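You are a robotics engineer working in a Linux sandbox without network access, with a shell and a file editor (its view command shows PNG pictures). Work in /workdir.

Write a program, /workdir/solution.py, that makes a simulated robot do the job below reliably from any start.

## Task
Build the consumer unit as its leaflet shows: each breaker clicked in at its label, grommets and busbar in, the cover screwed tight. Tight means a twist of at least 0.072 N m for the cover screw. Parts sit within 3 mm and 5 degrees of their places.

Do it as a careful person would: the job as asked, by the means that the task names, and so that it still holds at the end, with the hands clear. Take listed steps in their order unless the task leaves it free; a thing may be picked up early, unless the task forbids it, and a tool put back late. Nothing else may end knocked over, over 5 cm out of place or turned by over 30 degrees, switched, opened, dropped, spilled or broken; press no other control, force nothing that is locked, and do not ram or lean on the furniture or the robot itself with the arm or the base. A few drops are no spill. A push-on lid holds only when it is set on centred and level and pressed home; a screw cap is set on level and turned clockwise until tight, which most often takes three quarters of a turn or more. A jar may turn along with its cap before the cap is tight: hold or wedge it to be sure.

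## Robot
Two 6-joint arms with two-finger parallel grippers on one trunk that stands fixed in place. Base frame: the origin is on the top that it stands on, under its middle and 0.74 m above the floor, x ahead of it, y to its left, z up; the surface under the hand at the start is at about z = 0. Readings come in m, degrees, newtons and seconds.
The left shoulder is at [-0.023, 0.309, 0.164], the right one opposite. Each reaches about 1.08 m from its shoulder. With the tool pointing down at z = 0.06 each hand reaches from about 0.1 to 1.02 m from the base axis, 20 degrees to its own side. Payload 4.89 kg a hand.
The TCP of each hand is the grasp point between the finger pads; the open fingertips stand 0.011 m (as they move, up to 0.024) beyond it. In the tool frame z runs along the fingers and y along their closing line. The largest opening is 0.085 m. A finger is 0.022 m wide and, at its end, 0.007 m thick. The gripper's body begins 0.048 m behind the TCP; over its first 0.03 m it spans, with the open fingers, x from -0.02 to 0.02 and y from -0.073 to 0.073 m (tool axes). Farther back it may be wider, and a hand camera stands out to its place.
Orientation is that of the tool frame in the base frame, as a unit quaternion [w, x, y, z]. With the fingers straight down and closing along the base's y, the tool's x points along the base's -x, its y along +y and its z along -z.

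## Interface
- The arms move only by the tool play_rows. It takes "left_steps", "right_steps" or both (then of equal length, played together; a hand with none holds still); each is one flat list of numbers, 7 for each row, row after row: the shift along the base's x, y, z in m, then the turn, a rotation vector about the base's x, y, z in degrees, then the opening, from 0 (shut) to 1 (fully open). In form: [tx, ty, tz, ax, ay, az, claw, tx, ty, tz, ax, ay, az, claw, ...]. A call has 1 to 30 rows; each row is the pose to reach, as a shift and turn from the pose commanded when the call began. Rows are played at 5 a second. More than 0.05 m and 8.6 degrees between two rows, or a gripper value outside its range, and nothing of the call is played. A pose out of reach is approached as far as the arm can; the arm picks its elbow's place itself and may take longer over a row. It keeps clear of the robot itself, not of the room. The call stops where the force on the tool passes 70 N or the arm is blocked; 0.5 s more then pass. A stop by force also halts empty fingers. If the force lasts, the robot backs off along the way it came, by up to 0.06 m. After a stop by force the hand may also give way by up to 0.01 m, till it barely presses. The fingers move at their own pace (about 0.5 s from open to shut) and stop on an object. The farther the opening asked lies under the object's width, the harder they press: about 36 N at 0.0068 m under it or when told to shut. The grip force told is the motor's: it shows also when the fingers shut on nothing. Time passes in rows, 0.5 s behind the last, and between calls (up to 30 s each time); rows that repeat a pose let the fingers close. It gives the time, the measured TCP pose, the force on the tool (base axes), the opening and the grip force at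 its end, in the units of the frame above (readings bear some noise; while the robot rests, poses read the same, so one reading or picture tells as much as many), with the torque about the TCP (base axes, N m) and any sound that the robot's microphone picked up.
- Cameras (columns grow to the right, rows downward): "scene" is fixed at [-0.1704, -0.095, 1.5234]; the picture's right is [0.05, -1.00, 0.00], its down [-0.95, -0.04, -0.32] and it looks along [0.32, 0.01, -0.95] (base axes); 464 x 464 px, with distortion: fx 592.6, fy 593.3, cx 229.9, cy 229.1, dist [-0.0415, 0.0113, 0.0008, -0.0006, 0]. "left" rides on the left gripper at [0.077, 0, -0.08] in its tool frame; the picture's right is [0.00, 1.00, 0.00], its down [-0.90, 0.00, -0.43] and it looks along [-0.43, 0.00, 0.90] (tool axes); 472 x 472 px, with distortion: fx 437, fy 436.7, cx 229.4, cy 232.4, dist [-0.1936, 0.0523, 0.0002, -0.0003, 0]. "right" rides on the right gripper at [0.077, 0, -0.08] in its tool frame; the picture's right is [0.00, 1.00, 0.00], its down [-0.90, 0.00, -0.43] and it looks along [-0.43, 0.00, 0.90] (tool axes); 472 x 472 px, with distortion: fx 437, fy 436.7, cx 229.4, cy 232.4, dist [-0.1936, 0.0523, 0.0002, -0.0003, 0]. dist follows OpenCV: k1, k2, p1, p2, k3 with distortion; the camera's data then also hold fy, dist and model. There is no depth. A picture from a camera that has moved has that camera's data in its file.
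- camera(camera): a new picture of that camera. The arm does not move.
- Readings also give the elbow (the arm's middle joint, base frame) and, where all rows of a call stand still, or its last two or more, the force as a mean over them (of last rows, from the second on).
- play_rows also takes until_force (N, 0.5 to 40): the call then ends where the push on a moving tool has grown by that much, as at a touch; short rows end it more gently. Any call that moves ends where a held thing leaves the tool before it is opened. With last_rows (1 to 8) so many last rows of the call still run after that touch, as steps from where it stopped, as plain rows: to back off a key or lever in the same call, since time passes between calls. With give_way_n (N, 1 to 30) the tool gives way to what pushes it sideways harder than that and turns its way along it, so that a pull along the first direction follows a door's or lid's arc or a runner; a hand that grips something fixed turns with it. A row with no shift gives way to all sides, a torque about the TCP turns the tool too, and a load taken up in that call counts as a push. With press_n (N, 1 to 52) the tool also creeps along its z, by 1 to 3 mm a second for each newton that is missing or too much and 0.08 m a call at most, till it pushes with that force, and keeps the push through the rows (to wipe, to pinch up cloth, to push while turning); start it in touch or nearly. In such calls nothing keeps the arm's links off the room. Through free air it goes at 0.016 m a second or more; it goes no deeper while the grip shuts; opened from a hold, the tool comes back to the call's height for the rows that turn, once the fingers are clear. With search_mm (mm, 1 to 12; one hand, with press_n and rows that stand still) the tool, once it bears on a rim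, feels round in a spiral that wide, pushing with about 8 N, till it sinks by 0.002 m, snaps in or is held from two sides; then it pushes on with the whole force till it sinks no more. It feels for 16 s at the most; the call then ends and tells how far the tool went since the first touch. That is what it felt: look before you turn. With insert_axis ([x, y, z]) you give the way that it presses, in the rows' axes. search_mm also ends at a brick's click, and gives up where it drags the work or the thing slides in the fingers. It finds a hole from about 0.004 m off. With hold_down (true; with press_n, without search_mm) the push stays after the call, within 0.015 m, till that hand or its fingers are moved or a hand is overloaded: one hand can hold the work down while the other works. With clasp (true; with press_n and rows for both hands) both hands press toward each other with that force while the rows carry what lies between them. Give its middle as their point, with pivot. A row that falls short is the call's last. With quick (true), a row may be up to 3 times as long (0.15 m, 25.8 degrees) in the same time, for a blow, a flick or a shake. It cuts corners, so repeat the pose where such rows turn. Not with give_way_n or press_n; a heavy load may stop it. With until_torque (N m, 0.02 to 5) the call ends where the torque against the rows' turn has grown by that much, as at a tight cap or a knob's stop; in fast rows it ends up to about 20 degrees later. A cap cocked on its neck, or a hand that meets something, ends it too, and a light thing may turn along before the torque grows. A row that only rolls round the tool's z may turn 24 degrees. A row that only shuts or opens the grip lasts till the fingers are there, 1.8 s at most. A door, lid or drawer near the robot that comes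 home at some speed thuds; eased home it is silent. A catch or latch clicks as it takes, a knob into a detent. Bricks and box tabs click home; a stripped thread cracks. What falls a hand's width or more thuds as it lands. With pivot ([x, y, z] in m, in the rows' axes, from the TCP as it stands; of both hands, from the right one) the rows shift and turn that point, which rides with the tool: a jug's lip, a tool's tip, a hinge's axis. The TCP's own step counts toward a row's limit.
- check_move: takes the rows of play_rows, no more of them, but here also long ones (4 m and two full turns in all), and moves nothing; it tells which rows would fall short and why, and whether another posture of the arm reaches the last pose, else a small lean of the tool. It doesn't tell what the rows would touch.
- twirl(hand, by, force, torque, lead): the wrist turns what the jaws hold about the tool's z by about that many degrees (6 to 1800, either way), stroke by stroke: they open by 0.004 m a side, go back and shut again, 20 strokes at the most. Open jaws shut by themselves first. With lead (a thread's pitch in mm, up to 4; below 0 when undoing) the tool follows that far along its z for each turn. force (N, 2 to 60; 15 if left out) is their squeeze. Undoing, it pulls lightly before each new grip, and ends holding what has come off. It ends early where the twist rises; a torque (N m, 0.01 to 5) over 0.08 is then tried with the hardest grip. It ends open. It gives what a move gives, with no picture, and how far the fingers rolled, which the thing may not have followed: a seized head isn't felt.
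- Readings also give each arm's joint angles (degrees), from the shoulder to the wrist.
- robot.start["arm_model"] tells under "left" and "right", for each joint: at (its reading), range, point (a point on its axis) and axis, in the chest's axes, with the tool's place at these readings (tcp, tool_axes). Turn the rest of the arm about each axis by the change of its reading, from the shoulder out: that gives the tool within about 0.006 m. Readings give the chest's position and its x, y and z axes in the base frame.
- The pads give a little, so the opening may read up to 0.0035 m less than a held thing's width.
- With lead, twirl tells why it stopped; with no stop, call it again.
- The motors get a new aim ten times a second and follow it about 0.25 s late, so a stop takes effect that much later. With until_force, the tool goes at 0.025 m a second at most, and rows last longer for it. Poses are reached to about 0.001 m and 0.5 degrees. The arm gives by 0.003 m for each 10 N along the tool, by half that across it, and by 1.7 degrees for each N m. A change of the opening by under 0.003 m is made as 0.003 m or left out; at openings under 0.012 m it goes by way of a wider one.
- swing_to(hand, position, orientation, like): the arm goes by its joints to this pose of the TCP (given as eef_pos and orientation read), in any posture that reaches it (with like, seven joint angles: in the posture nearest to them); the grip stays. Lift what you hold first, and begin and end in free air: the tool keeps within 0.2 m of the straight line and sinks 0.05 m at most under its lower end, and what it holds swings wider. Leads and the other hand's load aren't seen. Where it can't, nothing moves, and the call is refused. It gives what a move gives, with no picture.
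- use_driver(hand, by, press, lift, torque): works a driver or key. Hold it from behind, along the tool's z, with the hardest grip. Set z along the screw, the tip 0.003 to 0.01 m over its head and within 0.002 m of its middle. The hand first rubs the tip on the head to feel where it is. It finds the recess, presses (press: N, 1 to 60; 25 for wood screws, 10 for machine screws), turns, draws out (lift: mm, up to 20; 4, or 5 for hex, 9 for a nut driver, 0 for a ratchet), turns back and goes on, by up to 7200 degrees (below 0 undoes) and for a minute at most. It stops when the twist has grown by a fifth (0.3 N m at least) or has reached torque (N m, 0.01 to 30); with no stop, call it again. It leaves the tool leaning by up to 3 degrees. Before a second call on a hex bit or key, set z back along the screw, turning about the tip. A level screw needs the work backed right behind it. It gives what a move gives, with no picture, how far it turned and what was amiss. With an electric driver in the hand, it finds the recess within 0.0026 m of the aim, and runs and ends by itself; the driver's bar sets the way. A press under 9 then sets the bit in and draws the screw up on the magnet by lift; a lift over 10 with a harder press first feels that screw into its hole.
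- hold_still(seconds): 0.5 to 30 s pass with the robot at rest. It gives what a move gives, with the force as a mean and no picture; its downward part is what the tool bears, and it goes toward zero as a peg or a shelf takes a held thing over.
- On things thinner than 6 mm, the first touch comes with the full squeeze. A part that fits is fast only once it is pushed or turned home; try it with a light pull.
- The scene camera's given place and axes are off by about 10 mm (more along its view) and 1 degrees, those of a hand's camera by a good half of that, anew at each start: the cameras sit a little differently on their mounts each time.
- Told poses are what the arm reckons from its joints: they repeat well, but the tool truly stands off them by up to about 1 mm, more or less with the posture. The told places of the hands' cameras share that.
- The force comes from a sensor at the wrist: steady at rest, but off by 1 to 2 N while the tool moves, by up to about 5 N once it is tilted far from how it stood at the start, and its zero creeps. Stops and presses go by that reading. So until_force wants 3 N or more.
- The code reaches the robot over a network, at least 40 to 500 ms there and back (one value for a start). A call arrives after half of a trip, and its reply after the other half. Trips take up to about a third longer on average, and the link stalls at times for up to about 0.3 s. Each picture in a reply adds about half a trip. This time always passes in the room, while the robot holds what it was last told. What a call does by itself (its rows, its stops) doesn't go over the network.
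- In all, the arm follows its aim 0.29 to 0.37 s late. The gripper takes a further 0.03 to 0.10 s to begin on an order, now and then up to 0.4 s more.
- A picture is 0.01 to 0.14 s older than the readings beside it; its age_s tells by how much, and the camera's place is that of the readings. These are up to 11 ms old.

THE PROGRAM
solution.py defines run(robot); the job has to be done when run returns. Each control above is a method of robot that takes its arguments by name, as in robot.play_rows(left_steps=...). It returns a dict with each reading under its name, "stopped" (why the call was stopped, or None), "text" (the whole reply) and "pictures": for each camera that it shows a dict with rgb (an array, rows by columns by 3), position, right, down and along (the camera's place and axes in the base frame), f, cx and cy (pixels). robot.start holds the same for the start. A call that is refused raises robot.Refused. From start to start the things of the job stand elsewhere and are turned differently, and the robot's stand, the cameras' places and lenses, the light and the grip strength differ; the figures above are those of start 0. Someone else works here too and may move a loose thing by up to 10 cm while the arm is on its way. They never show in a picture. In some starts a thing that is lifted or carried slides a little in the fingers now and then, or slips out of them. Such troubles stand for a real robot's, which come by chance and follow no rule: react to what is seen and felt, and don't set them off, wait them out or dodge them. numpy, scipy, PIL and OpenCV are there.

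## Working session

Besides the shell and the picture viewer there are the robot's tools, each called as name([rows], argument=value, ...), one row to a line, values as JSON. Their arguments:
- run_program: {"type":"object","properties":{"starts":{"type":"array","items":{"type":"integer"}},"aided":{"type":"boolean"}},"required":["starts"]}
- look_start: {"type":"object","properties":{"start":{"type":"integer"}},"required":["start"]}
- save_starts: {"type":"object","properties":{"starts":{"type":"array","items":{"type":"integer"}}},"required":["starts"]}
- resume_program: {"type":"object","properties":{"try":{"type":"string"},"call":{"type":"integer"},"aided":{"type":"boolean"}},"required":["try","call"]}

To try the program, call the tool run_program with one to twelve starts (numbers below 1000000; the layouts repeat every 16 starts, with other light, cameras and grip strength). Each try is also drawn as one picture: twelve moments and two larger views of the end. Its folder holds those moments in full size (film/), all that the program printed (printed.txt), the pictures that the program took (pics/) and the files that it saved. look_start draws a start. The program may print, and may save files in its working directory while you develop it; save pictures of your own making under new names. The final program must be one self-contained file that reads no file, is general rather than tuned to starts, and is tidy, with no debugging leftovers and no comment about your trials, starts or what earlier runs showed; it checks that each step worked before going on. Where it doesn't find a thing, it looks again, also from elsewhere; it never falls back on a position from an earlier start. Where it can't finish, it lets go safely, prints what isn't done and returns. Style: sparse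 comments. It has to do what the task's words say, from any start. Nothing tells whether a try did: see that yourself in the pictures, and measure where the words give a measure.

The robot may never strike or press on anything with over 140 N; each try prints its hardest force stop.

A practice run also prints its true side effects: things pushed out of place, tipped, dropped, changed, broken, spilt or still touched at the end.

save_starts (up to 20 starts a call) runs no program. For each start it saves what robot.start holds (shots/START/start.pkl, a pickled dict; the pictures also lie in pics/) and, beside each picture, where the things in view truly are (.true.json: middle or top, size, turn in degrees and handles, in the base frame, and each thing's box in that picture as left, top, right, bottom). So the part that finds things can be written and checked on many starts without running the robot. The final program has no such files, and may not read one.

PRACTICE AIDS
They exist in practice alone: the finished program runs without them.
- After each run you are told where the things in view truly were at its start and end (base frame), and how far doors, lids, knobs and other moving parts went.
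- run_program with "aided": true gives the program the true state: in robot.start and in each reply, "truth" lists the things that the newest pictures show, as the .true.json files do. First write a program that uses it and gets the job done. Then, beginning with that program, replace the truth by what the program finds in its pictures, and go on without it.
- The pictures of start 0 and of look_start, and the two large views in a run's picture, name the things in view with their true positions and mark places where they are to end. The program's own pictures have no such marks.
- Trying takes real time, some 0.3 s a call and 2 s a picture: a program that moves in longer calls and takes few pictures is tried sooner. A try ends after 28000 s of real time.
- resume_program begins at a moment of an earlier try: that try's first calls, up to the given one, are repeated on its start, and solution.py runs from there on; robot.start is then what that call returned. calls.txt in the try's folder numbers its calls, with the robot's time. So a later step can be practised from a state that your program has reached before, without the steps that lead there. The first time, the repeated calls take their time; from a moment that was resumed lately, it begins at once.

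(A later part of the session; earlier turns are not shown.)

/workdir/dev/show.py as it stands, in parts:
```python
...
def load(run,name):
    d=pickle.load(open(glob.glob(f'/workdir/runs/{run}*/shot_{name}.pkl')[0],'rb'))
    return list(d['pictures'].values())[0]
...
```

View /workdir/v/a.png

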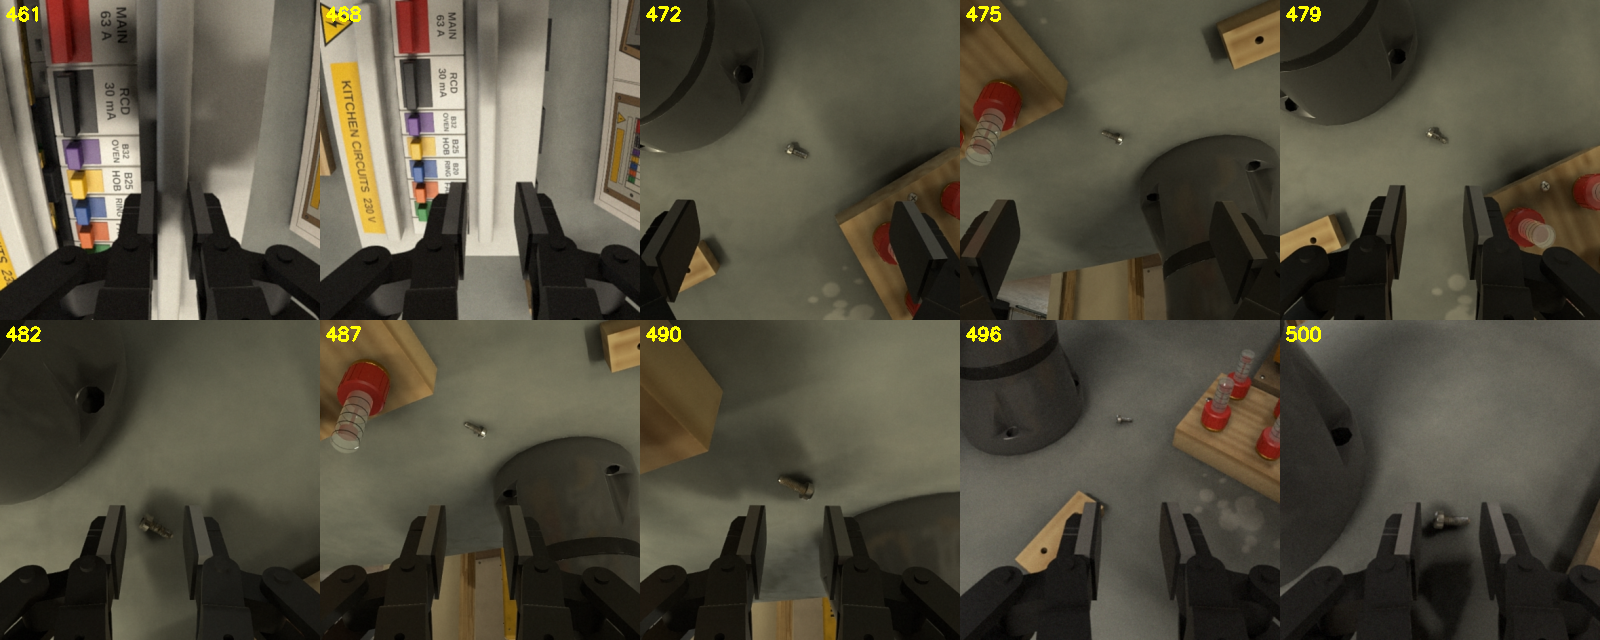

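```bash
cd /workdir; cat src/f_parts.py; cat dev/replay.py | head -60; cat dev/t_mcs.py
```

```text
# ---------------------------------------------------------------- the parts and the ways to hold them

HALF_TURN = turn(rz(180))
RAIL_Z, SLOT_Y, SLOT_Z, NOTCH_Y, NOTCH_Z, RIM_Z, LID_Z = np.array([17.2, -35, 54.5, 73.45, 51.5, 82.7, 86.3]) * MM
NOTCHES, HOLES = np.array([-60, 0, 60]) * MM, np.array([-104, 104]) * MM
BREAKERS = {"red": ("main switch", 2), "black": ("earth leakage breaker", 2), "purple": ("oven breaker", 1),
            "yellow": ("hob breaker", 1), "blue": ("socket breaker", 1), "orange": ("fan breaker", 1),
            "green": ("lighting breaker", 1), "white": ("blanking piece", 1)}


def resting(shape, R):
    return pose((0, 0, -(shape.corners @ R[2]).min()), R)


class Grip:
    """The TCP's pose on a part, the width that it holds, and the opening that it comes and goes with."""

    def __init__(self, T, width, opening, cost, final):
        self.T, self.width, self.opening, self.cost, self.final = T, width, opening, cost, final


def grips(across, width, spares, tips, cost=0.0, final=False, ahead=-Z):
    """tips holds (the middle of the fingertips in mm, the hand's lean from ahead about the closing line)."""
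    found = []
    for (tip, lean), (k, spare), side in itertools.product(tips, enumerate(spares), (1, -1)):
        R = aiming(from_rotvec(math.radians(lean) * across) @ ahead, side * across)
        T = pose(np.array(tip) * MM - tip_reach(width * MM - 0.002) * R[:, 2], R)
        found.append(Grip(T, width * MM, (width + 2 * spare) * MM, cost + 0.3 * k + final * abs(lean) / 20, final))
    return found


def leaning(leans, low):
    """Fingertips that lean both ways, with their lower corner at this height."""
    return [((0, 0, low + 11 * math.sin(math.radians(a))), s * a) for a in leans for s in (-1, 1)]


def pinches(shape, R):
    """Where pads that close along R's y meet opposite faces, as (cost, width, the middle of the fingertips)."""
    spans = shape.corners @ R
    xs, zs = (np.arange(spans[:, k].min() - lead, spans[:, k].max() + 0.012, 0.002) for k, lead in ((0, 0.012), (2, 0.0275)))
    plane = np.array([(x, 0, z) for x in xs for z in zs]) @ R.T
    low, high = (np.lib.stride_tricks.sliding_window_view(
        s * (50 - 50 * np.minimum(shape.cast(50 * s * R[:, 1], plane - 50 * s * R[:, 1])[0], 2)).reshape(len(xs), -1), (11, 16))
        for s in (-1, 1))
    for i, k in itertools.product(range(0, low.shape[0], 3), range(low.shape[1])):
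        a, b = low[i, k].min(), high[i, k].max()
        area = 4 * ((low[i, k] < a + MM) & (high[i, k] > b - MM)).sum()
        if area >= 12 and 0.006 < b - a < 0.05 and (k < 5 or k % 3 == 0):
            tip = R @ [xs[i + 5], (a + b) / 2, zs[k + 15] + MM]
            yield 2 + 12 / math.sqrt(area) + np.linalg.norm(tip - shape.centre) / 0.04, round(b - a, 3), tip


def makeshift_grips(shape, T):
    """Many ways to pinch a part that lies awkwardly, the best first; it will turn to suit a hand that is askew."""
    twists = [(abs(a) / 20 + abs(b) / 8, turn(rz(a) @ rx(b))) for a in (0, -20, 20, -40, 40) for b in (0, -12, 12)]
    solids, found = Solids([Thing("part", shape, pose())]), []
    for across, angle in itertools.product((X, Y, Z), range(0, 360, 15)):
        R = aiming(from_rotvec(math.radians(angle) * across) @ np.roll(across, 1), across)
        if T[2, :3] @ R[:, 2] < -0.45:
            found += [(cost + more, width, pose(tip, R) @ twist) for cost, width, tip in pinches(shape, R) for more, twist in twists]
    for cost, width, tip in sorted(found, key=lambda f: f[0]):
        for tool in (tip @ side @ shift(z=-tip_reach(width - 0.002)) for side in (pose(), HALF_TURN) if (T @ tip)[2, 3] > 0):
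            for opening in width + np.array([0.007, 0.014, 0.022]):
                if solids.gaps(moved(tool, hand_balls(opening))).min() > 0.0025:
                    yield Grip(tool, width, opening, cost, False)
                    break


class Kind:
    """rests are the ways to lie on the table, the usual ones first; after the turn twin, a part looks much the same."""

    def __init__(self, plain, rests, holds=(), usual=1, twin=None):
        self.plain, self.rests, self.grips, self.usual, self.twin = plain, rests, holds, usual, twin


def breaker_kind(ways):
    plain = breaker_shape(ways, None)
    holds = grips(Y, 44.2, (9, 5), [((x, 0, 49), 0) for x in ((-4, 4) if ways == 1 else (0,))], final=True)
    holds += grips(Y, 44.2, (9, 5), leaning((25, 45, 60, 90), 48.5))
    holds += grips(X, 18 * ways - 0.5, (7,), [((0, 0, 44), 0)] + leaning((25, 50), 42), 0.5)
    for s, end in itertools.product((-1, 1), repeat=2):
        holds += grips(Z, 45.5, (8,), [((0, 36 * end, 22.75), a) for a in (0, -30 * s * end)], 1.0, ahead=s * X)
    return Kind(plain, [resting(plain, R) for R in (rz(0), ry(90), rx(90))], holds, ways, HALF_TURN)


def grommet_kind():
    holds = grips(Y, 9, (8, 4), [((0, 0, 14), 0)], final=True)
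    holds += grips(Y, 9, (8, 4), [((x, 0, 18), 0) for x in (-5, 0, 5)], 0.5, True)
    holds += grips(Y, 9, (8, 4), leaning((25, 45), 12) + leaning((25,), 17) + [((0, 0, 12), a) for a in (-135, 135)])
    holds += grips(X, 34, (7,), [((0, 0, 16), 0)] + [((0, s * y, z), -s * a) for s in (-1, 1)
                                                     for y, z, a in ((4.3, 12, 45), (-3.4, 15, 90))], 0.5)
    rests = [resting(GROMMET, R) for R in (rz(0), rx(90), ry(90), rx(180))]
    return Kind(GROMMET, rests, holds, twin=rests[3])


def busbar_kind():
    def tab(*tips):
        return [((0, s * y, z), -s * a) for y, z, a in tips for s in (-1, 1)]

    holds = grips(X, 21.4, (7,), tab((3, 16, 0), (3.5, 18, 20), (5.4, 15.6, 35)), final=True)
    holds += grips(X, 21.4, (7,), tab((-3.4, 26.5, 90), (1, 20, 65)))
    return Kind(BUSBAR, [resting(BUSBAR, rx(a)) for a in (0, 90, 180)], holds, 2)


def screw_kind():
    """In a tight place the hand leans, with a corner of the fingertips at or beyond the screw, and may be turned askew."""
    def cornered(x, across, beyond):
        side = np.cross(Z, across)
        return [([x, 0, 0.5] + np.sign(a) * (11 * from_rotvec(math.radians(a) * across) @ side + beyond * side), a)
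                for a in (0, -15, 15, -30, 30, -40, 40, -50, 50, -60, 60)]

    holds = [grip for grip in grips(Y, 8.9, (5,), [((8, 0, 0.5), 0)], final=True) if grip.T[0, 0] > 0]
    for askew in range(-75, 91, 15):
        across, cost = rz(askew) @ Y, 0.3 + min(abs(askew), 60) / 30
        if abs(askew) < 45:
            holds += grips(across, 8.9, (5, 3.5), cornered(1.6, across, 0), cost)
        else:
            holds += grips(across, 4.6, (11,), cornered(-4.5, across, 3), cost)
            holds += grips(across, 4.6, (11,), cornered(-4.5, across, 0), cost + 1.5)
    for grip in holds:
        grip.T = inv(SCREW_LYING) @ grip.T
    return Kind(SCREW, [SCREW_LYING], holds)


def shank_grips():
    """Ways to take a screw that stands on its head."""
    holds = grips(Y, 4.6, (6,), [((1.5, 0, 7.6), 40)])
    for grip in holds:
        grip.T = inv(SCREW_ON_HEAD) @ grip.T
    return holds


KINDS = {
    1: breaker_kind(1), 2: breaker_kind(2), "grommet": grommet_kind(), "busbar": busbar_kind(), "screw": screw_kind(),
    "cover": Kind(COVER, [shift(z=0.006)], grips(Y, 11, (5,), [((0, 36.95, 7), 0)], final=True), twin=HALF_TURN),
    "driver": Kind(DRIVER, [shift(z=0.006)], grips(Y, 42, (12,), [((0, 0, 185), 0)], final=True), twin=HALF_TURN),
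    "rack": Kind(RACK, [pose()]), "holder": Kind(HOLDER, [pose()]), "block": Kind(BLOCK, [pose()]),
    "leaflet": Kind(LEAFLET, [pose((0, 0, 0.005), rx(55))]),
}


class Part(Thing):
    """A thing of the job. In its place it may stand in so many ways, evenly turned about z."""

    def __init__(self, name, ways=1, kind=None, shape=None, paint=None):
        self.kind, self.ways, self.paint = KINDS[kind or name], ways, paint
        self.done = self.felt = False
        super().__init__(name, shape or self.kind.plain, None)

    def look_alikes(self, T):
        return [T] if self.kind.twin is None or self.paint == "white" or self.felt else [T, T @ self.kind.twin]


def inventory():
    parts = [Part(name, 1 + (paint == "white"), width, None if paint == "white" else breaker_shape(width, paint), paint)
             for paint, (name, width) in BREAKERS.items()]
    parts += [Part(name, 2) for name in ("grommet", "grommet", "grommet", "busbar")]
    parts += [Part(name) for name in ("cover", "rack", "holder", "block")]
    return parts + [Part("leaflet", shape=LEAFLET_BULK), Part("driver", 12)]
from lib import *
import time
exec(open('/workdir/dev/rec.py').read())
def records(d):
    out=[]; f=open(glob.glob(f'/workdir/runs/{d}/rec.pkl')[0],'rb')
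    while True:
        try: out.append(pickle.load(f))
        except EOFError: return out
def decode(r):
    r=dict(r)
    if r.get('pictures'): r['pictures']={k:dict(p,rgb=cv2.imdecode(p['rgb'],1)) for k,p in r['pictures'].items()}
    return r
class End(BaseException): pass
class Replay:
    class Refused(Exception): pass
    def __init__(s,d,n0=0): s.rec=records(d); s.start=decode(s.rec[0][2]); s.n=s.n0=n0; s.clock=0; s.truth=None
    def __getattr__(s,name):
        if name.startswith('__'): raise AttributeError(name)
        def call(**kw):
            s.n+=1
            if s.n-s.n0>=len(s.rec): raise End('record ended')
            n,k,r=s.rec[s.n-s.n0]
            if n!=name: raise End(f'call {s.n}: {name} but recorded {n}')
            if 'refused' in r: raise s.Refused(r['refused'])
            s.truth=r.get('truth') or s.truth
            return decode(r)
        return call
def views_of(d,mounts=None):
    """all hand pictures of a run, with hides"""
    R=Replay(d); b=Bench(R); out=[]
    for k,(n,kw,r) in enumerate(R.rec):
        if n=='camera':
            a=b.arms[HANDS.index(kw['camera'])]; R.n=k-1; v=a.look(); v.arm=a; v.call=k; v.tool=a.T; v.gap=a.gap; out.append(v)
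        elif 'left_eef_pos' in r:
            for a in b.arms: a.read(r)
    return b,out
from t_det import *
from t_mc import RUNS
def case(seed):
    rng=np.random.default_rng(seed); run=RUNS[seed%16]
    fs=glob.glob(f'/workdir/runs/{run}/state_13_*')
    if not fs: return None
    b=load_state(fs[0])
    for a in b.arms: a.stalls=[]
    m=b.specks[int(rng.integers(2))]*[1,1,0]; p=Part('screw',72)
    sol=Solids(b.obstacles()+b.stands)
    for _ in range(200):
        a=rng.uniform(0,6.283); d=rng.uniform(.04,.1)
        T=pose(m+d*np.array([np.cos(a),np.sin(a),0]),rz(rng.uniform(0,360)))@SCREW_LYING
        if sol.gaps(moved(T,part_balls(p.shape))).min()>0.004 and T[0,3]>-0.055:
            p.T=T; b.things.append(p); return b,p,[shift(x,0,LID_Z+STANDING) for x in HOLES],run,14
if __name__=='__main__':
  for seed in range(int(sys.argv[1]),int(sys.argv[2])):
    c=case(seed)
    if not c: continue
    b,p,places,run,k=c; t=time.time(); W=Work(b); w=''; m0=p.middle.round(3).tolist()
    near=min([t for t in b.obstacles()+b.stands if t is not p],key=lambda t:Solids([t]).gaps(np.r_[p.middle,0][None])[0]); gap=Solids([near]).gaps(np.r_[p.middle,0][None])[0]
    for j in range(6):
        try: th,m=W.plan(p,places,[])
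        except Trouble: w+=':NONE'; break
        w+=':'+m.arm.name[0]+f'({m.cost:.1f})'
        if m.final: break
        th.T=m.target
    else: w+=':LOOP'
    print(seed,run,m0,near.name,round(gap*1000),w,'%.0f s'%(time.time()-t),flush=True)
```

```bash
cd /workdir; cat src/g_arm.py src/d_room.py; ls runs | tail -60 | tr '\n' ' '
```

```text
# ---------------------------------------------------------------- moving and looking

class Trouble(Exception):
    """A step didn't work out."""


class Stalled(Trouble):
    """An arm didn't get where it was sent."""


class Astray(Trouble):
    """A part isn't where it was thought to be."""


class Proud(Astray):
    """A grommet stands as high in its notch as it would upside down."""


PARKED = np.array([100.0, -25, 70, 45, 90, 0])
CAMERA_LEAN, EMPTY = 25.5, 0.003


class Arm:
    def __init__(self, bench, name):
        start = bench.robot.start
        self.bench, self.name = bench, name
        self.chain = Chain(start["arm_model"][name], np.array(start["chest position"]))
        self.read(start)
        self.opening = min(self.gap, FULL_GAP)
        self.mount, self.load, self.box, self.way_out = np.eye(4), None, None, None
        self.hold, self.heard, self.stalls = 0.0, "", []
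        self.lens = inv(self.T) @ View(start["pictures"][name], self.mount).told

    def read(self, reply):
        w, x, y, z = reply[self.name + "_orientation"]
        self.T = pose(reply[self.name + "_eef_pos"], Rotation.from_quat([x, y, z, w]).as_matrix())
        self.q = np.delete(np.array(reply[self.name + "_joint angles"], float), 2)
        self.gap, self.force = reply[self.name + "_finger_gap"], np.array(reply[self.name + "_ft_force"])

    @property
    def other(self):
        return next(arm for arm in self.bench.arms if arm is not self)

    @property
    def parked(self):
        return effort(self.q, PARKED) < 0.03

    @property
    def held(self):
        return self.T @ self.load.T

    def call(self, tool, **arguments):
        reply = getattr(self.bench.robot, tool)(**arguments)
        for arm in self.bench.arms:
            arm.read(reply)
        self.heard += str(reply.get("heard", ""))
        if self.load and self.gap < max(self.hold - 0.005, EMPTY):
            raise Astray(f"the {self.load.name} slipped")
        return reply

    def rows(self, poses):
        claw = min(1.0, self.opening / FULL_GAP)
        return {self.name + "_steps": [float(v) for T in poses for v in (
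            *(T[:3, 3] - self.T[:3, 3]), *np.degrees(rotvec(T[:3, :3] @ self.T[:3, :3].T)), claw)]}

    def play(self, poses, **options):
        """Plays TCP poses as rows, till they end or one call is stopped; gives the last reply."""
        while True:
            n = next((k for k, T in enumerate(poses[:30]) if apart(self.T, T)[1] > 165), 30)
            part, poses = poses[:n], poses[n:]
            reply = self.call("play_rows", **self.rows(part), **options)
            if "blocked" in str(reply["stopped"]):
                self.stalls.append(self.q)
                raise Stalled(f"the {self.name} arm is blocked")
            if reply["stopped"] or not poses or apart(self.T, part[-1])[0] > 0.008:
                return reply

    def arrive(self, poses, within):
        """Checks that the last of the poses is reached; else notes the posture ahead as one to shun."""
        misses = np.array([apart(self.T, T) for T in poses]) / [within, 3]
        if misses[-1].max() > 1:
            ahead = self.chain.ik(poses[min(misses.sum(1).argmin() + 1, len(poses) - 1)], margin=0)
            note("STALL", self.q, ahead if ahead is not None else "")
            self.stalls += [] if ahead is None else [ahead]
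            raise Stalled(f"the {self.name} hand fell short")

    def follow(self, poses, **options):
        if stopped := self.play(poses + poses[-1:], **options)["stopped"]:
            raise Trouble(stopped)
        self.arrive(poses, 0.008)

    def straight(self, T, step=0.01):
        self.follow(line(self.T, T, step), until_force=20)

    def withdraw(self):
        """Gets out by the way that was planned, or else straight up; tells whether it did."""
        for T in (self.way_out, shift(z=0.08) @ self.T):
            if self.way_out is not None and not self.play(line(self.T, T, 0.01), until_force=30)["stopped"]:
                self.way_out = None
        return self.way_out is None

    def touch(self, T, force=5, step=0.005):
        """Goes straight toward T; tells whether something was met on the way."""
        poses = line(self.T, T, step)
        met = bool(self.play(poses + [T], until_force=force)["stopped"])
        if not met:
            self.arrive(poses, 0.004)
        return met

    def settle(self, T):
        """Comes down to T till it is met closely: the joints stick, but alike each time."""
        for _ in range(4):
            self.follow(line(self.T, shift(z=0.006) @ T, 0.01) + [shift(z=z) @ T for z in (0.008, 0.004, 0)])
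            if np.linalg.norm((self.T - T)[:2, 3]) < 0.00025:
                break

    def press(self, force, **options):
        """Pushes down with this force, and eases off again."""
        before = self.force[2]
        self.play([self.T] * 8, press_n=force, insert_axis=[0, 0, -1], **options)
        self.play([shift(z=0.00034 * max(0, self.force[2] - before)) @ self.T] * 2)

    def grip(self, opening):
        self.opening = opening
        return self.play([self.T] * 3)

    def space(self, gap=None, load=None, without=(), floor=0.0, other=None):
        things = [t for t in self.bench.obstacles() if t not in without]
        balls = None if load is None else moved(load.T, part_balls(load.shape))
        other = arm_things(self.other.chain, PARKED if other is None else other)
        return Space(self.chain, things, other, self.stalls, self.gap if gap is None else gap, balls, floor)

    def way_to(self, q):
        """The postures, a row apart, of a free way above all that may stand on the table."""
        gap = self.gap if self.load else max(self.gap, self.opening)
        space = self.space(gap, self.load, floor=self.bench.floor, other=self.other.q)
        way = route(space, self.q, q, WAY_MARGINS) or route(space, self.q, q, WAY_MARGINS / 3)
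        if way is None:
            raise Stalled(f"there is no free way for the {self.name} arm")
        postures, ticks = [], np.linspace(0, 1, 41)
        for a, b in zip(way, way[1:]):
            fine = [self.chain.fk(a + (b - a) * t) for t in ticks]
            steps = np.array([apart(A, B) for A, B in zip(fine, fine[1:])]) / [0.04, 7.5]
            along = np.r_[0, np.cumsum(steps.max(1) + 1e-9)]
            postures += [a + (b - a) * t for t in np.interp(np.linspace(0, along[-1], math.ceil(along[-1]) + 1), along, ticks)]
        return np.array(postures[1:])

    def travel(self, q):
        """Goes to a posture; where the arm won't go on, it backs off and goes round."""
        if q is None:
            raise Trouble(f"the place is out of the {self.name} arm's reach")
        if self.way_out is not None and apart(self.T, self.way_out)[0] > 0.008:
            self.straight(self.way_out)
        self.way_out = None
        if q is not PARKED and not self.other.parked:
            self.other.travel(PARKED)
        for _ in range(5):
            way = self.way_to(q)
            with contextlib.suppress(Stalled):
                return self.follow([self.chain.fk(posture) for posture in way])
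            left = effort(self.q, q)
            self.play(line(self.T, self.chain.fk(way[max(effort(way, self.q).argmin() - 2, 0)])))
            if left < 0.05:
                break
        raise Stalled(f"the {self.name} arm doesn't get through")

    def screens(self, q, other):
        return arm_things(self.chain, q)[:5] + arm_things(self.other.chain, other) + MAST

    def look(self):
        picture = self.bench.robot.camera(camera=self.name)["pictures"][self.name]
        fingers = Thing("fingers", finger_shape(self.gap), self.T)
        return View(picture, self.mount, [fingers] + self.screens(self.q, self.other.q))

    def outlook(self, target, distance, angles, others=()):
        """The handiest posture for a view of target, of these (heading, lean, cost); None if there is none."""
        options, space = [], self.space(floor=self.bench.floor)
        for yaw, lean, cost in angles:
            R = rz(yaw) @ ry(CAMERA_LEAN - lean) @ DOWN
            T = pose(target - distance * R @ self.lens[:3, 2] - R @ self.lens[:3, 3], R)
            T[2, 3] = max(T[2, 3], self.bench.floor + 0.026)
            q = self.chain.ik(T, margin=8)
            if q is not None:
                options.append((cost + effort(q, self.q), q, carry(T, self.lens[:3, 3])))
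        for _, q, eye in sorted(options, key=lambda o: o[0]):
            if (space.gaps(q) >= WAY_MARGINS).all() and in_sight(eye, target[None], [*self.screens(q, PARKED), *others])[0]:
                return q
        return None

    def look_at(self, target, distance, angles, others=()):
        for _ in range(3):
            q = self.outlook(np.asarray(target, float), distance, angles, others)
            if q is None:
                break
            self.opening = FULL_GAP
            with contextlib.suppress(Stalled):
                self.travel(q)
                return self.look()
        return None


def angles(leans, yaws=range(-180, 180, 15)):
    """Camera headings and leans; each later lean is less welcome."""
    return [(yaw, lean, 0.4 * k) for k, lean in enumerate(leans) for yaw in yaws]


# ---------------------------------------------------------------- clearances

class Solids:
    """Posed blocks and cylinders, to measure distances to."""

    def __init__(self, things):
        rows = [(t.T[:3, :3], carry(t.T, t.shape.mid[k]), t.shape.half[k], t.shape.round[k])
                for t in things for k in np.flatnonzero(t.shape.solid)]
        R, mid, self.half, self.round = (np.array(c) for c in zip(*rows))
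        self.axes = np.concatenate(R, 1)
        self.offset = np.einsum("mij,mi->mj", R, mid).ravel()

    def gaps(self, balls):
        d = np.abs(balls[:, :3] @ self.axes - self.offset).reshape(len(balls), -1, 3)
        d[:, self.round, 0] = np.hypot(d[:, self.round, 0], d[:, self.round, 1])
        d[:, self.round, 1] = 0
        d -= self.half
        out = np.maximum(d, 0)
        return (np.sqrt((out * out).sum(-1)) + np.minimum(d.max(-1), 0)).min(1) - balls[:, 3]


def moved(T, balls):
    return np.c_[carry(T, balls[:, :3]), balls[:, 3]]


@functools.lru_cache(256)
def hand_balls(gap):
    """Balls that fill the gripper in the tool frame; the bulky ones have some room to spare."""
    tip, g = tip_reach(gap) / MM, gap / 2 / MM
    balls = [(0, 0, -105, 42), (0, 0, -140, 45), (83, 0, -92, 23), (58, 0, -103, 12),
             (-43, 0, -81, 21), (-43, 0, -99, 21), (0, 0, -67, 22)]
    for s in (-1, 1):
        balls += [(x, s * (g + 3.6), tip - z, 3.6) for x in (-7.4, 0, 7.4) for z in (3.6, 11, 18, 26, 34)]
        balls += [(x, s * (g + y), tip, 0) for x in (-11, 11) for y in (0, 7.2)]
        balls += [(0, s * (g + 7), tip - z, 7.5) for z in (13, 22, 31)]
        balls += [(x, s * (g + y), tip - z, 10) for x in (-10, 10) for y, z in ((8, 49), (20, 48))]
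        balls += [(x, s * (g + 8 - t * (g - 5)), tip - 49 - t * (tip + 32), 9) for x in (-11, 11) for t in (0.25, 0.5)]
        balls += [(0, s * 24, -72, 23), (0, s * 56, -68, 18), (0, s * (36 + 0.6 * g), tip - 66, 17)]
    return np.array(balls) * MM


@functools.lru_cache(256)
def jaw_balls(width, opening):
    """Points in the room that the pads sweep as they shut, and in the middle of that between them."""
    ys = np.arange(MM - opening / 2, opening / 2, MM)
    return np.array([(s * (0.008 if abs(y) > width / 2 + MM else 0.003), y, tip_reach(width) - z, 0)
                     for s in (-1, 1) for y in ys for z in (0.003, 0.018, 0.033)])


@functools.lru_cache(64)
def part_balls(shape):
    """Small balls along the edges of a carried part."""
    P = shape.outline(shape.centre + X)[0]
    _, first = np.unique(np.round(P / 0.008), axis=0, return_index=True)
    P = np.r_[P[first], shape.corners] if not shape.round[shape.solid].any() else P[::2]
    return np.c_[P, np.zeros(len(P))]


def overlaps(thing, others):
    def depth(a, b):
        return -Solids([b]).gaps(moved(a.T, np.r_[part_balls(a.shape), [[*a.shape.centre, 0]]])).min()

    return any(max(depth(thing, other), depth(other, thing)) > 0.003 for other in others)


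def finger_shape(gap):
    tip, g = tip_reach(gap) / MM, gap / 2 / MM
    pieces = []
    for s in (-1, 1):
        pieces += [box("black", 11.8, (s * (g - 0.7), s * (g + 8.5)), (tip - 39, tip + 0.8)),
                   box("black", 9, (s * g, s * (g + 15)), (tip - 39, tip - 3)),
                   box("black", 20, (s * (g - 2), s * (g + 32)), (-70, tip - 34))]
    return Shape(pieces, 1000)


def tube(r, length):
    return Shape([rod("grey", 0, 0, r, (0, length))], 1000)


FLANGE = tube(76, 30)
FOOT = Shape([rod("grey", 0, 0, 76, (0, 95), solid=False), rod("grey", 0, 0, 77, (37, 95)), rod("grey", 0, 0, 62, (37, 232))], 1000)
HOUSING, UPPER_TUBE, ELBOW, FORE_TUBE = tube(63, 150), tube(52, 425), tube(60, 270), tube(44, 392)
WRIST_TUBE, KNUCKLE = tube(42, 250), tube(42, 160)
GRIPPER = Shape([rod("grey", 0, 0, 42, (-300, -78)), box("grey", 21, 74, (-90, 25)),
                 box("grey", (-57, 102), 20, (-112, -70))], 1000)
MAST = [Thing("mast", Shape([rod("grey", 0, 0, 48, (0, 80)), box("grey", (-100, 68), 28, (80, 104))], 1000), pose()),
        Thing("mast", Shape([rod("grey", 0, 0, 18, (0, 700)), rod("grey", 0, 0, 110, (700, 1100))], 1000), pose((0, 0, 0.1), ry(-14)))]
SELF_MARGIN = 0.016


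def arm_things(chain, q):
    """The links, from the base to the hand."""
    T, side, shoulder, elbow, wrist, out = chain.frames(q)
    across = aiming(side, Z)
    links = [(FOOT, pose(chain.base)), (HOUSING, pose(shoulder + 0.062 * side, across)),
             (UPPER_TUBE, pose(shoulder + 0.138 * side, aiming(elbow - shoulder, side))),
             (FORE_TUBE, pose(elbow + 0.007 * side, aiming(wrist - elbow, side))),
             (ELBOW, pose(elbow - 0.058 * side, across)), (WRIST_TUBE, pose(wrist - 0.06 * side, across)),
             (KNUCKLE, pose(wrist + SIDE * side - 0.055 * out, aiming(out, side))), (GRIPPER, T)]
    return [Thing("arm", shape, place) for shape, place in links]


def arm_balls(chain, q):
    """The tool pose, and balls along the upper arm, the forearm and the wrist."""
    T, side, shoulder, elbow, wrist, out = chain.frames(q)
    knuckle, top = wrist + SIDE * side, T[:3, 3] - HAND * T[:3, 2]

    def row(a, b, n, r):
        return np.c_[a + np.linspace(0, 1, n)[:, None] * (b - a), np.full(n, r)]

    heel = shoulder - 0.03 * unit(elbow - shoulder)
    upper = [row(shoulder + 0.1 * side, shoulder + 0.175 * side, 3, 0.066), row(heel + 0.138 * side, elbow + 0.138 * side, 9, 0.062),
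             row(elbow - 0.02 * side, elbow + 0.17 * side, 4, 0.07)]
    fore = row(elbow, wrist, 9, 0.052)
    joints = [row(wrist - 0.025 * side, knuckle, 5, 0.05), row(knuckle - 0.025 * out, top, 4, 0.05),
              row(top - 0.025 * T[:3, 2], top + 0.07 * T[:3, 2], 4, 0.05)]
    return T, np.concatenate(upper), fore, np.concatenate(joints)


class Space:
    """Tells how clear of the room and of the robot a posture of one arm is."""

    def __init__(self, chain, things, other_arm, stalls, gap, load=None, floor=0.0):
        self.chain, self.stalls, self.floor = chain, stalls, floor
        self.room, self.robot = Solids(things), Solids(other_arm + MAST)
        self.hand = hand_balls(gap) if load is None else np.r_[hand_balls(gap), load]
        self.knuckles = (np.abs(self.hand[:, 1]) > gap / 2 + 0.012) & (self.hand[:, 3] > 0.009)

    def of_hand(self, T):
        return self.room.gaps(moved(T, self.hand)).min()

    def gaps(self, q):
        """To the room, to the robot itself, and down to the floor level."""
        T, upper, fore, wrist = arm_balls(self.chain, q)
        hand, own = moved(T, self.hand), arm_things(self.chain, q)
        balls = np.r_[hand, wrist, fore, upper]
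        bulk = np.where(balls[:, 3] > 0.015, 0.007, 0)
        bulk[:len(hand)] -= 0.011 * self.knuckles
        n, m = len(hand) + len(wrist), len(balls) - len(upper)
        robot = min((self.robot.gaps(balls) + bulk).min(), (Solids(own[:3]).gaps(balls[:n]) + bulk[:n]).min(),
                    Solids(own[3:4]).gaps(hand).min() + 0.007)
        robot = min([robot - SELF_MARGIN] + [effort(q, stall) - 0.04 for stall in self.stalls])
        balls[len(hand):len(hand) + 5, 3] += 0.014
        balls[n:m, 3] += 0.014
        room = self.room.gaps(balls)
        room[m:] *= 6  # the upper arm's way is known closely, and it can't be lifted
        return np.array([room.min(), robot, (balls[:m, 2] - balls[:m, 3]).min() - self.floor])


LEVERS = np.radians([0.6, 0.6, 0.5, 0.3, 0.27, 0.12])
WAY_MARGINS = np.array([0.018, 0.008, 0.0])


def effort(a, b):
    """Roughly how far the hand goes between two postures."""
    return np.linalg.norm((a - b) * LEVERS, axis=-1)


def route(space, start, goal, margins, rounds=500):
    """Postures that lead from start to goal; near its ends the way may be as tight as they are."""
    ends = [(q, np.minimum(space.gaps(q) - 0.001, margins)) for q in (start, goal)]

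    def fits(q):
        need = np.min([margins] + [gaps + 0.2 * max(0, effort(q, end) - 0.15) for end, gaps in ends], 0)
        return (space.gaps(q) >= need).all()

    def free(a, b):
        n = math.ceil(effort(a, b) / 0.02)
        return all(fits(a + (b - a) * k / n) for k in sorted(range(1, n + 1), key=lambda k: -(k & -k)))

    def shorten(way):
        if len(way) < 3:
            return way
        far = next(k for k in range(len(way) - 1, 0, -1) if k == 1 or free(way[0], way[k]))
        return way[:1] + shorten(way[far:])

    if free(start, goal):
        return [start, goal]
    for rise in (0.04, 0.1, 0.2):
        way = [start, *(space.chain.ik(shift(z=rise) @ space.chain.fk(q)) for q in (start, goal)), goal]
        if all(q is not None for q in way) and all(free(a, b) for a, b in zip(way, way[1:])):
            return shorten(way)
    rng, trees = np.random.default_rng(1), [[[start]], [[goal]]]
    for k in range(rounds):
        aim = start + rng.random(6) * (goal - start) + rng.normal(size=6) * (15 + k / 8) * [1, 0.6, 0.8, 0.8, 0.6, 1.5]
        aim = np.clip(aim, space.chain.limits[:, 0] + 5, space.chain.limits[:, 1] - 5)
        aim[4] = np.clip(aim[4], 8, 165)
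        for side, longest in ((k % 2, 0.25), (1 - k % 2, np.inf)):
            branch = min(trees[side], key=lambda way: effort(way[-1], aim))
            aim = branch[-1] + (aim - branch[-1]) * min(1, longest / max(effort(branch[-1], aim), 1e-9))
            if not free(branch[-1], aim):
                break
            trees[side].append(branch + [aim])
        else:
            return shorten(trees[0][-1] + trees[1][-1][-2::-1])
    return None
055_start138 055_start139 055_start140 055_start141 055_start142 055_start143 055_start144 056_start144 057_start145 057_start146 057_start147 057_start148 057_start149 057_start150 057_start151 057_start152 058_start153 058_start154 058_start155 058_start156 058_start157 058_start158 058_start159 058_start160 059_start161 059_start162 059_start163 059_start164 059_start165 059_start166 059_start167 059_start168 060_start168 061_start169 061_start170 061_start171 061_start172 061_start173 061_start174 061_start175 061_start176 062_start174 063_start174 064_start174 065_start177 065_start178 065_start179 065_start180 065_start181 065_start182 065_start183 065_start184 066_start185 066_start186 066_start187 066_start188 066_start189 066_start190 066_start191 066_start192 
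```

```bash
cd /workdir; python3 - <<'E'
import json,glob
for s in ('0','512','496'):
    for f in sorted(glob.glob(f'shots/{s}/pics/*.true.json'))+sorted(glob.glob(f'shots/{s}/*.true.json')):
        d=json.load(open(f)); L=d if isinstance(d,list) else d.get('things',d)
        print(f,[(t['name'],t.get('centre') or t.get('middle')) for t in L if 'screw' in t['name'] and 'driver' not in t['name']])
E
grep -h "speck" runs/0*_start1{44,60,76,28,12}/notes.txt 2>/dev/null | head -20; grep -A40 "== 14" runs/056_start144/notes.txt | head -60
```

```text
shots/0/pics/000_left.true.json []
shots/0/pics/000_right.true.json []
shots/0/pics/000_scene.true.json []
shots/512/pics/000_left.true.json [('cover screw', [0.176, 0.471, 0.003])]
shots/512/pics/000_right.true.json [('cover screw', [0.176, 0.471, 0.003])]
shots/512/pics/000_scene.true.json [('cover screw', [0.176, 0.471, 0.003])]
447 speck [0.18, 0.47, 0.0] 0.8
470 speck [0.32, 0.23, 0.0] 0.72
519 speck [0.13, 0.24, 0.0] 0.72
350 speck [0.13, 0.24, 0.0] 0.79
385 speck [0.17, 0.47, 0.0] 0.85
406 speck [0.32, 0.21, 0.0] 0.74
382 speck [0.13, 0.23, 0.0] 0.71
415 speck [0.18, 0.47, 0.0] 0.76
434 speck [0.33, 0.2, 0.0] 0.15
444 speck [0.37, 0.18, 0.0] 0.77
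```

```bash
cd /workdir; for s in 64 80 96 112 128 144 160; do for f in runs/0*_start$s/notes.txt; do echo "#### $f"; grep -A16 "speck \[0.1[78], 0.47" $f | grep -v lying | cut -c1-150| head -16; done; done 2>/dev/null | tail -120
```

```text
#### runs/034_start64/notes.txt
405 speck [0.17, 0.47, 0.0] 0.78
405 plan screw right False 5.67 0.87
407    free 0.78
407 locate screw 0.78 [0.0, 0.0, 0.0] 0.0 
410    free 0.74
410 locate screw 0.74 [0.8, -0.2, 0.0] 0.0 
411 STALL [65.8, 64.3, 40.7, 104.5, 60.1, -90.6] [65.9, 64.4, 41.1, 105.3, 60.0, -90.3]
411 TROUBLE the right hand fell short
412 plan screw right False 5.62 0.87
415    free 0.82
415 locate screw 0.82 [0.0, 0.0, 0.0] 0.0 
418    free 0.73
418 locate screw 0.72 [-0.8, 0.4, 0.0] 0.0 
419 STALL [65.8, 63.9, 41.6, 105.7, 60.0, 90.2] [65.9, 64.3, 41.4, 105.7, 60.0, 90.0]
419 TROUBLE the right hand fell short
420 plan screw left False 8.63 0.5
#### runs/035_start64/notes.txt
405 speck [0.17, 0.47, 0.0] 0.77
405 plan screw left False 10.98 0.64
409    free 0.77
409 locate screw 0.77 [0.0, 0.0, 0.0] 0.0 
412    free 0.85
412 locate screw 0.84 [-0.4, 1.4, 0.0] 0.0 
418 down [0.9, -0.72, -1.0] 0.36
419 gap 0.0187 0.0046
424 set [0.33, 0.52, 0.5]
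430 speck [0.32, 0.23, 0.0] 0.77
430 plan screw left True 0.99 1.0
433    free 0.85
433 locate screw 0.85 [0.0, 0.0, 0.0] 0.0 
436    free 0.91
436 locate screw 0.91 [1.2, -2.2, 0.0] 0.0 
439 down [0.29, 0.11, -0.66] 0.37
#### runs/039_start80/notes.txt
386 speck [0.18, 0.47, 0.0] 0.77
386 plan screw right False 11.79 0.87
388    free 0.79
388 locate screw 0.78 [0.0, 0.0, 0.0] 0.0 
391    free 0.77
391 locate screw 0.76 [0.2, 0.4, 0.0] 0.0 
392 STALL [65.8, 64.8, 39.9, 103.8, 60.0, -91.9] [66.0, 65.3, 39.8, 104.2, 60.0, -91.7]
392 TROUBLE the right hand fell short
393 plan screw right False 11.53 0.87
396    free 0.73
396 locate screw 0.7 [0.0, 0.0, 0.0] 0.0 
399    free 0.81
399 locate screw 0.81 [-0.2, -0.4, 0.0] 0.0 
400 STALL [65.8, 64.7, 40.2, 104.3, 60.0, 88.1] [66.0, 65.2, 40.0, 104.3, 60.0, 88.3]
400 TROUBLE the right hand fell short
401 plan screw left False 12.38 0.5
#### runs/040_start96/notes.txt
368 speck [0.17, 0.47, 0.0] 0.78
368 plan screw left False 6.43 0.87
373    free 0.83
373 locate screw 0.83 [0.0, 0.0, 0.0] 0.0 
376    free 0.76
376 locate screw 0.76 [-1.8, 0.2, 0.0] 0.0 
380 STALL [-42.3, -23.0, 159.1, 115.6, 112.5, 134.3] [-42.4, -22.7, 159.3, 116.1, 112.5, 134.2]
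380 TROUBLE the left hand fell short
381 plan screw left False 6.48 0.5
384    free 0.81
384 locate screw 0.81 [0.0, 0.0, 0.0] 0.0 
387    free 0.82
387 locate screw 0.81 [0.2, 0.8, 0.0] 0.0 
388 TROUBLE something is in the way of the screw
396 speck [0.18, 0.47, 0.0] 0.8
396 plan screw right False 12.2 0.87
#### runs/044_start112/notes.txt
415 speck [0.18, 0.47, 0.0] 0.76
415 plan screw left False 5.06 0.87
418    free 0.75
418 locate screw 0.71 [0.0, 0.0, 0.0] 0.0 
421    free 0.65
421 locate screw 0.61 [-1.2, 0.6, 0.0] 0.0 
427 down [0.14, 0.32, -0.96] 0.39
428 gap 0.0097 0.0089
430 TROUBLE the screw slipped
434 speck [0.33, 0.2, 0.0] 0.15
440 gone? block [0]
440 gone? driver [0]
444 speck [0.37, 0.18, 0.0] 0.77
444 search 3 [] [0.37, 0.18, 0.0] [-0.98, 0.0, 0.18]
444 plan screw left True 1.49 1.0
446    free 0.8
#### runs/048_start128/notes.txt
385 speck [0.17, 0.47, 0.0] 0.85
385 plan screw left False 11.48 0.64
388    free 0.86
388 locate screw 0.84 [0.0, 0.0, 0.0] 0.0 
391    free 0.91
391 locate screw 0.9 [0.0, -0.2, 0.0] 0.0 
394 down [0.0, -0.29, -1.2] 0.33
395 gap 0.0189 0.0046
400 set [-0.09, -0.18, 0.6]
406 speck [0.32, 0.21, 0.0] 0.74
406 plan screw left True 0.99 1.0
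409    free 0.86
409 locate screw 0.86 [0.0, 0.0, 0.0] 0.0 
412    free 0.94
412 locate screw 0.92 [2.6, -2.4, 0.0] 0.0 
418 down [-0.46, 0.2, -0.86] 0.31
#### runs/055_start144/notes.txt
447 speck [0.18, 0.47, 0.0] 0.8
447 plan screw left False 6.66 0.77
452 locate screw 0.8 [0.0, 0.0, 0.0] 0.0 
455 locate screw 0.79 [0.5, 1.3, 0.0] 0.0 
458 down [0.15, 0.01, -0.87] 0.32
459 gap 0.0095 0.0046
464 set [0.58, 0.33, 0.93]
470 speck [0.32, 0.23, 0.0] 0.72
470 plan screw left True 0.99 1.0
473 locate screw 0.87 [0.0, 0.0, 0.0] 0.0 
476 locate screw 0.91 [0.5, -0.3, 0.0] 0.0 
482 down [0.04, 0.24, -0.86] 0.16
#### runs/056_start144/notes.txt
#### runs/0*_start160/notes.txt
```

```bash
cd /workdir; dev/mk.sh '' 0; tail -1 solution.py; cat src/a_geom.py | sed -n 85,170p
```

```text
def run(robot): devrun(robot, '' or None, 0)
def unit(v):
    v = np.asarray(v, float)
    return v / np.maximum(np.linalg.norm(v, axis=-1, keepdims=True), 1e-12)


def wrap(deg):
    return (deg + 180) % 360 - 180


def heading(v):
    return math.degrees(math.atan2(v[1], v[0]))


def aiming(z, y):
    """The rotation with this z axis and, as nearly as may be, this y axis."""
    z = unit(z)
    x = unit(np.cross(y, z))
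    return np.c_[x, np.cross(z, x), z]


# ---------------------------------------------------------------- the arms

UPPER, FORE, SIDE, WRIST, HAND, SHOULDER_Z = 0.425, 0.392, 0.134, 0.1, 0.242, 0.164
FULL_GAP = 0.085


def tip_reach(gap):
    """How far the fingertips stand beyond the TCP at this opening."""
    return math.sqrt(0.0567 ** 2 - (gap / 2 - 0.0055) ** 2) - 0.032


class Chain:
    """Kinematics of one arm; the right one is the left one mirrored."""

    def __init__(self, model, chest):
        self.base = (np.array(model["point"][0]) + chest) * [1, 1, 0]
        self.mirror = np.diag([1.0, np.sign(self.base[1]), 1.0])
        self.limits = np.delete(np.array(model["range"]), 2, 0)

    def frames(self, q):
        R1 = rz(-q[0])
        side = -R1[:, 1]
        shoulder = SHOULDER_Z * Z
        elbow = shoulder + UPPER * R1 @ ry(q[1])[:, 2]
        wrist = elbow + FORE * R1 @ ry(q[1] + q[2])[:, 2]
        Rw = R1 @ ry(q[1] + q[2] - q[3])
        R = Rw @ rx(q[4] - 90) @ rz(q[5]) @ DOWN
        tcp = wrist + SIDE * side + WRIST * Rw[:, 0] + HAND * R[:, 2]
        M = self.mirror
        T = pose(M @ tcp + self.base, M @ R @ M)
        return T, M @ side, M @ shoulder + self.base, M @ elbow + self.base, M @ wrist + self.base, M @ Rw[:, 0]

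    def fk(self, q):
        return self.frames(q)[0]

    def ik(self, T, flipped=False, margin=3.0):
        M = self.mirror
        R = M @ T[:3, :3] @ M
        w = M @ (T[:3, 3] - self.base) - HAND * R[:, 2]
        r = math.hypot(w[0], w[1])
        if r < SIDE + 0.004:
            return None
        q1 = wrap(-heading(w) - math.degrees(math.asin(SIDE / r)))
        Q = rz(q1) @ R @ DOWN
        lean = -math.degrees(math.asin(min(1, max(-1, Q[1, 2]))))
        pitch, roll = math.degrees(math.atan2(Q[0, 2], Q[2, 2])), math.degrees(math.atan2(Q[1, 0], Q[1, 1]))
        if flipped:
            lean, pitch, roll = 180 - lean, pitch + 180, roll + 180
        v = rz(q1) @ w - WRIST * ry(pitch)[:, 0] - SHOULDER_Z * Z
        cos = (v[0] ** 2 + v[2] ** 2 - UPPER ** 2 - FORE ** 2) / (2 * UPPER * FORE)
        if abs(cos) >= 1:
            return None
        bend = math.acos(cos)
        q2 = math.degrees(math.atan2(v[0], v[2]) - math.atan2(FORE * math.sin(bend), UPPER + FORE * cos))
        q3 = math.degrees(bend)
        q = np.array([q1, wrap(q2), q3, wrap(q2 + q3 - pitch - 103) + 103, wrap(lean + 90), wrap(roll)])
        if (q < self.limits[:, 0] + margin).any() or (q > self.limits[:, 1] - margin).any():
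            return None
        return q
```

run_program(starts=[192], aided=true)

```text
start 192: the program ran to its end; ended at 91 s after 49 calls; force stops 0; side effects: none; picture: runs/067_start192/film.png
truly, at the start (base frame, m): comb busbar middle [0.121, 0.03, 0.014], turned 97.0 degrees; cable grommet middle [0.248, 0.208, 0.015], turned -46.0 degrees; cable grommet middle [0.084, 0.134, 0.015], turned -62.0 degrees; cable grommet middle [0.175, 0.102, 0.015], turned 36.0 degrees; consumer unit cover middle [0.376, 0.268, 0.013], turned -92.0 degrees; main switch middle [0.485, -0.407, 0.018], turned 166.0 degrees; earth leakage breaker middle [0.183, -0.152, 0.018], turned 86.0 degrees; oven breaker middle [0.184, -0.325, 0.041], turned -94.0 degrees; hob breaker middle [0.436, -0.18, 0.041], turned -83.0 degrees; socket breaker middle [0.371, -0.32, 0.041], turned -82.0 degrees; fan breaker middle [0.188, -0.236, 0.041], turned -96.0 degrees; lighting breaker middle [0.303, -0.24, 0.041], turned -104.0 degrees; blanking piece middle [0.235, -0.376, 0.036], turned -106.0 degrees; electric cross screwdriver middle [0.492, -0.271, 0.159], turned -72.0 degrees; way bar (green end pushed in: it drives in; red: o middle [0.488, -0.273, 0.108], slid to 0.005 (shut -0.005, open 0.005); electric cross screwdriver shaft middle [0.493, -0.271, 0.055], turned to 0.0 degrees (shut 0.0, open 360.0)
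truly, at the end (base frame, m): comb busbar middle [0.121, 0.03, 0.014], turned 97.0 degrees; cable grommet middle [0.248, 0.208, 0.015], turned -46.0 degrees; cable grommet middle [0.084, 0.134, 0.015], turned -62.0 degrees; cable grommet middle [0.175, 0.102, 0.015], turned 36.0 degrees; consumer unit cover middle [0.376, 0.268, 0.013], turned -92.0 degrees; main switch middle [0.485, -0.407, 0.018], turned 166.0 degrees; earth leakage breaker middle [0.183, -0.152, 0.018], turned 86.0 degrees; oven breaker middle [0.184, -0.325, 0.041], turned -94.0 degrees; hob breaker middle [0.436, -0.18, 0.041], turned -83.0 degrees; socket breaker middle [0.371, -0.32, 0.041], turned -82.0 degrees; fan breaker middle [0.188, -0.236, 0.041], turned -96.0 degrees; lighting breaker middle [0.303, -0.24, 0.041], turned -104.0 degrees; blanking piece middle [0.235, -0.376, 0.036], turned -106.0 degrees; cover screw middle [0.176, 0.471, 0.003], turned -19.0 degrees; electric cross screwdriver middle [0.492, -0.271, 0.159], turned -72.0 degrees; way bar (green end pushed in: it drives in; red: o middle [0.488, -0.273, 0.108], slid to 0.005 (shut -0.005, open 0.005)
truly, parts that move: way bar (green end pushed in: it drives in; red: o slides from -5 (shut) to 5 (open) mm: 5 at the start, 5 to 5 on the way, 5 at the end; electric cross screwdriver shaft turns from 0 (shut) to 360 (open) degrees: 0 at the start, 0 to 0 on the way, 0 at the end
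```

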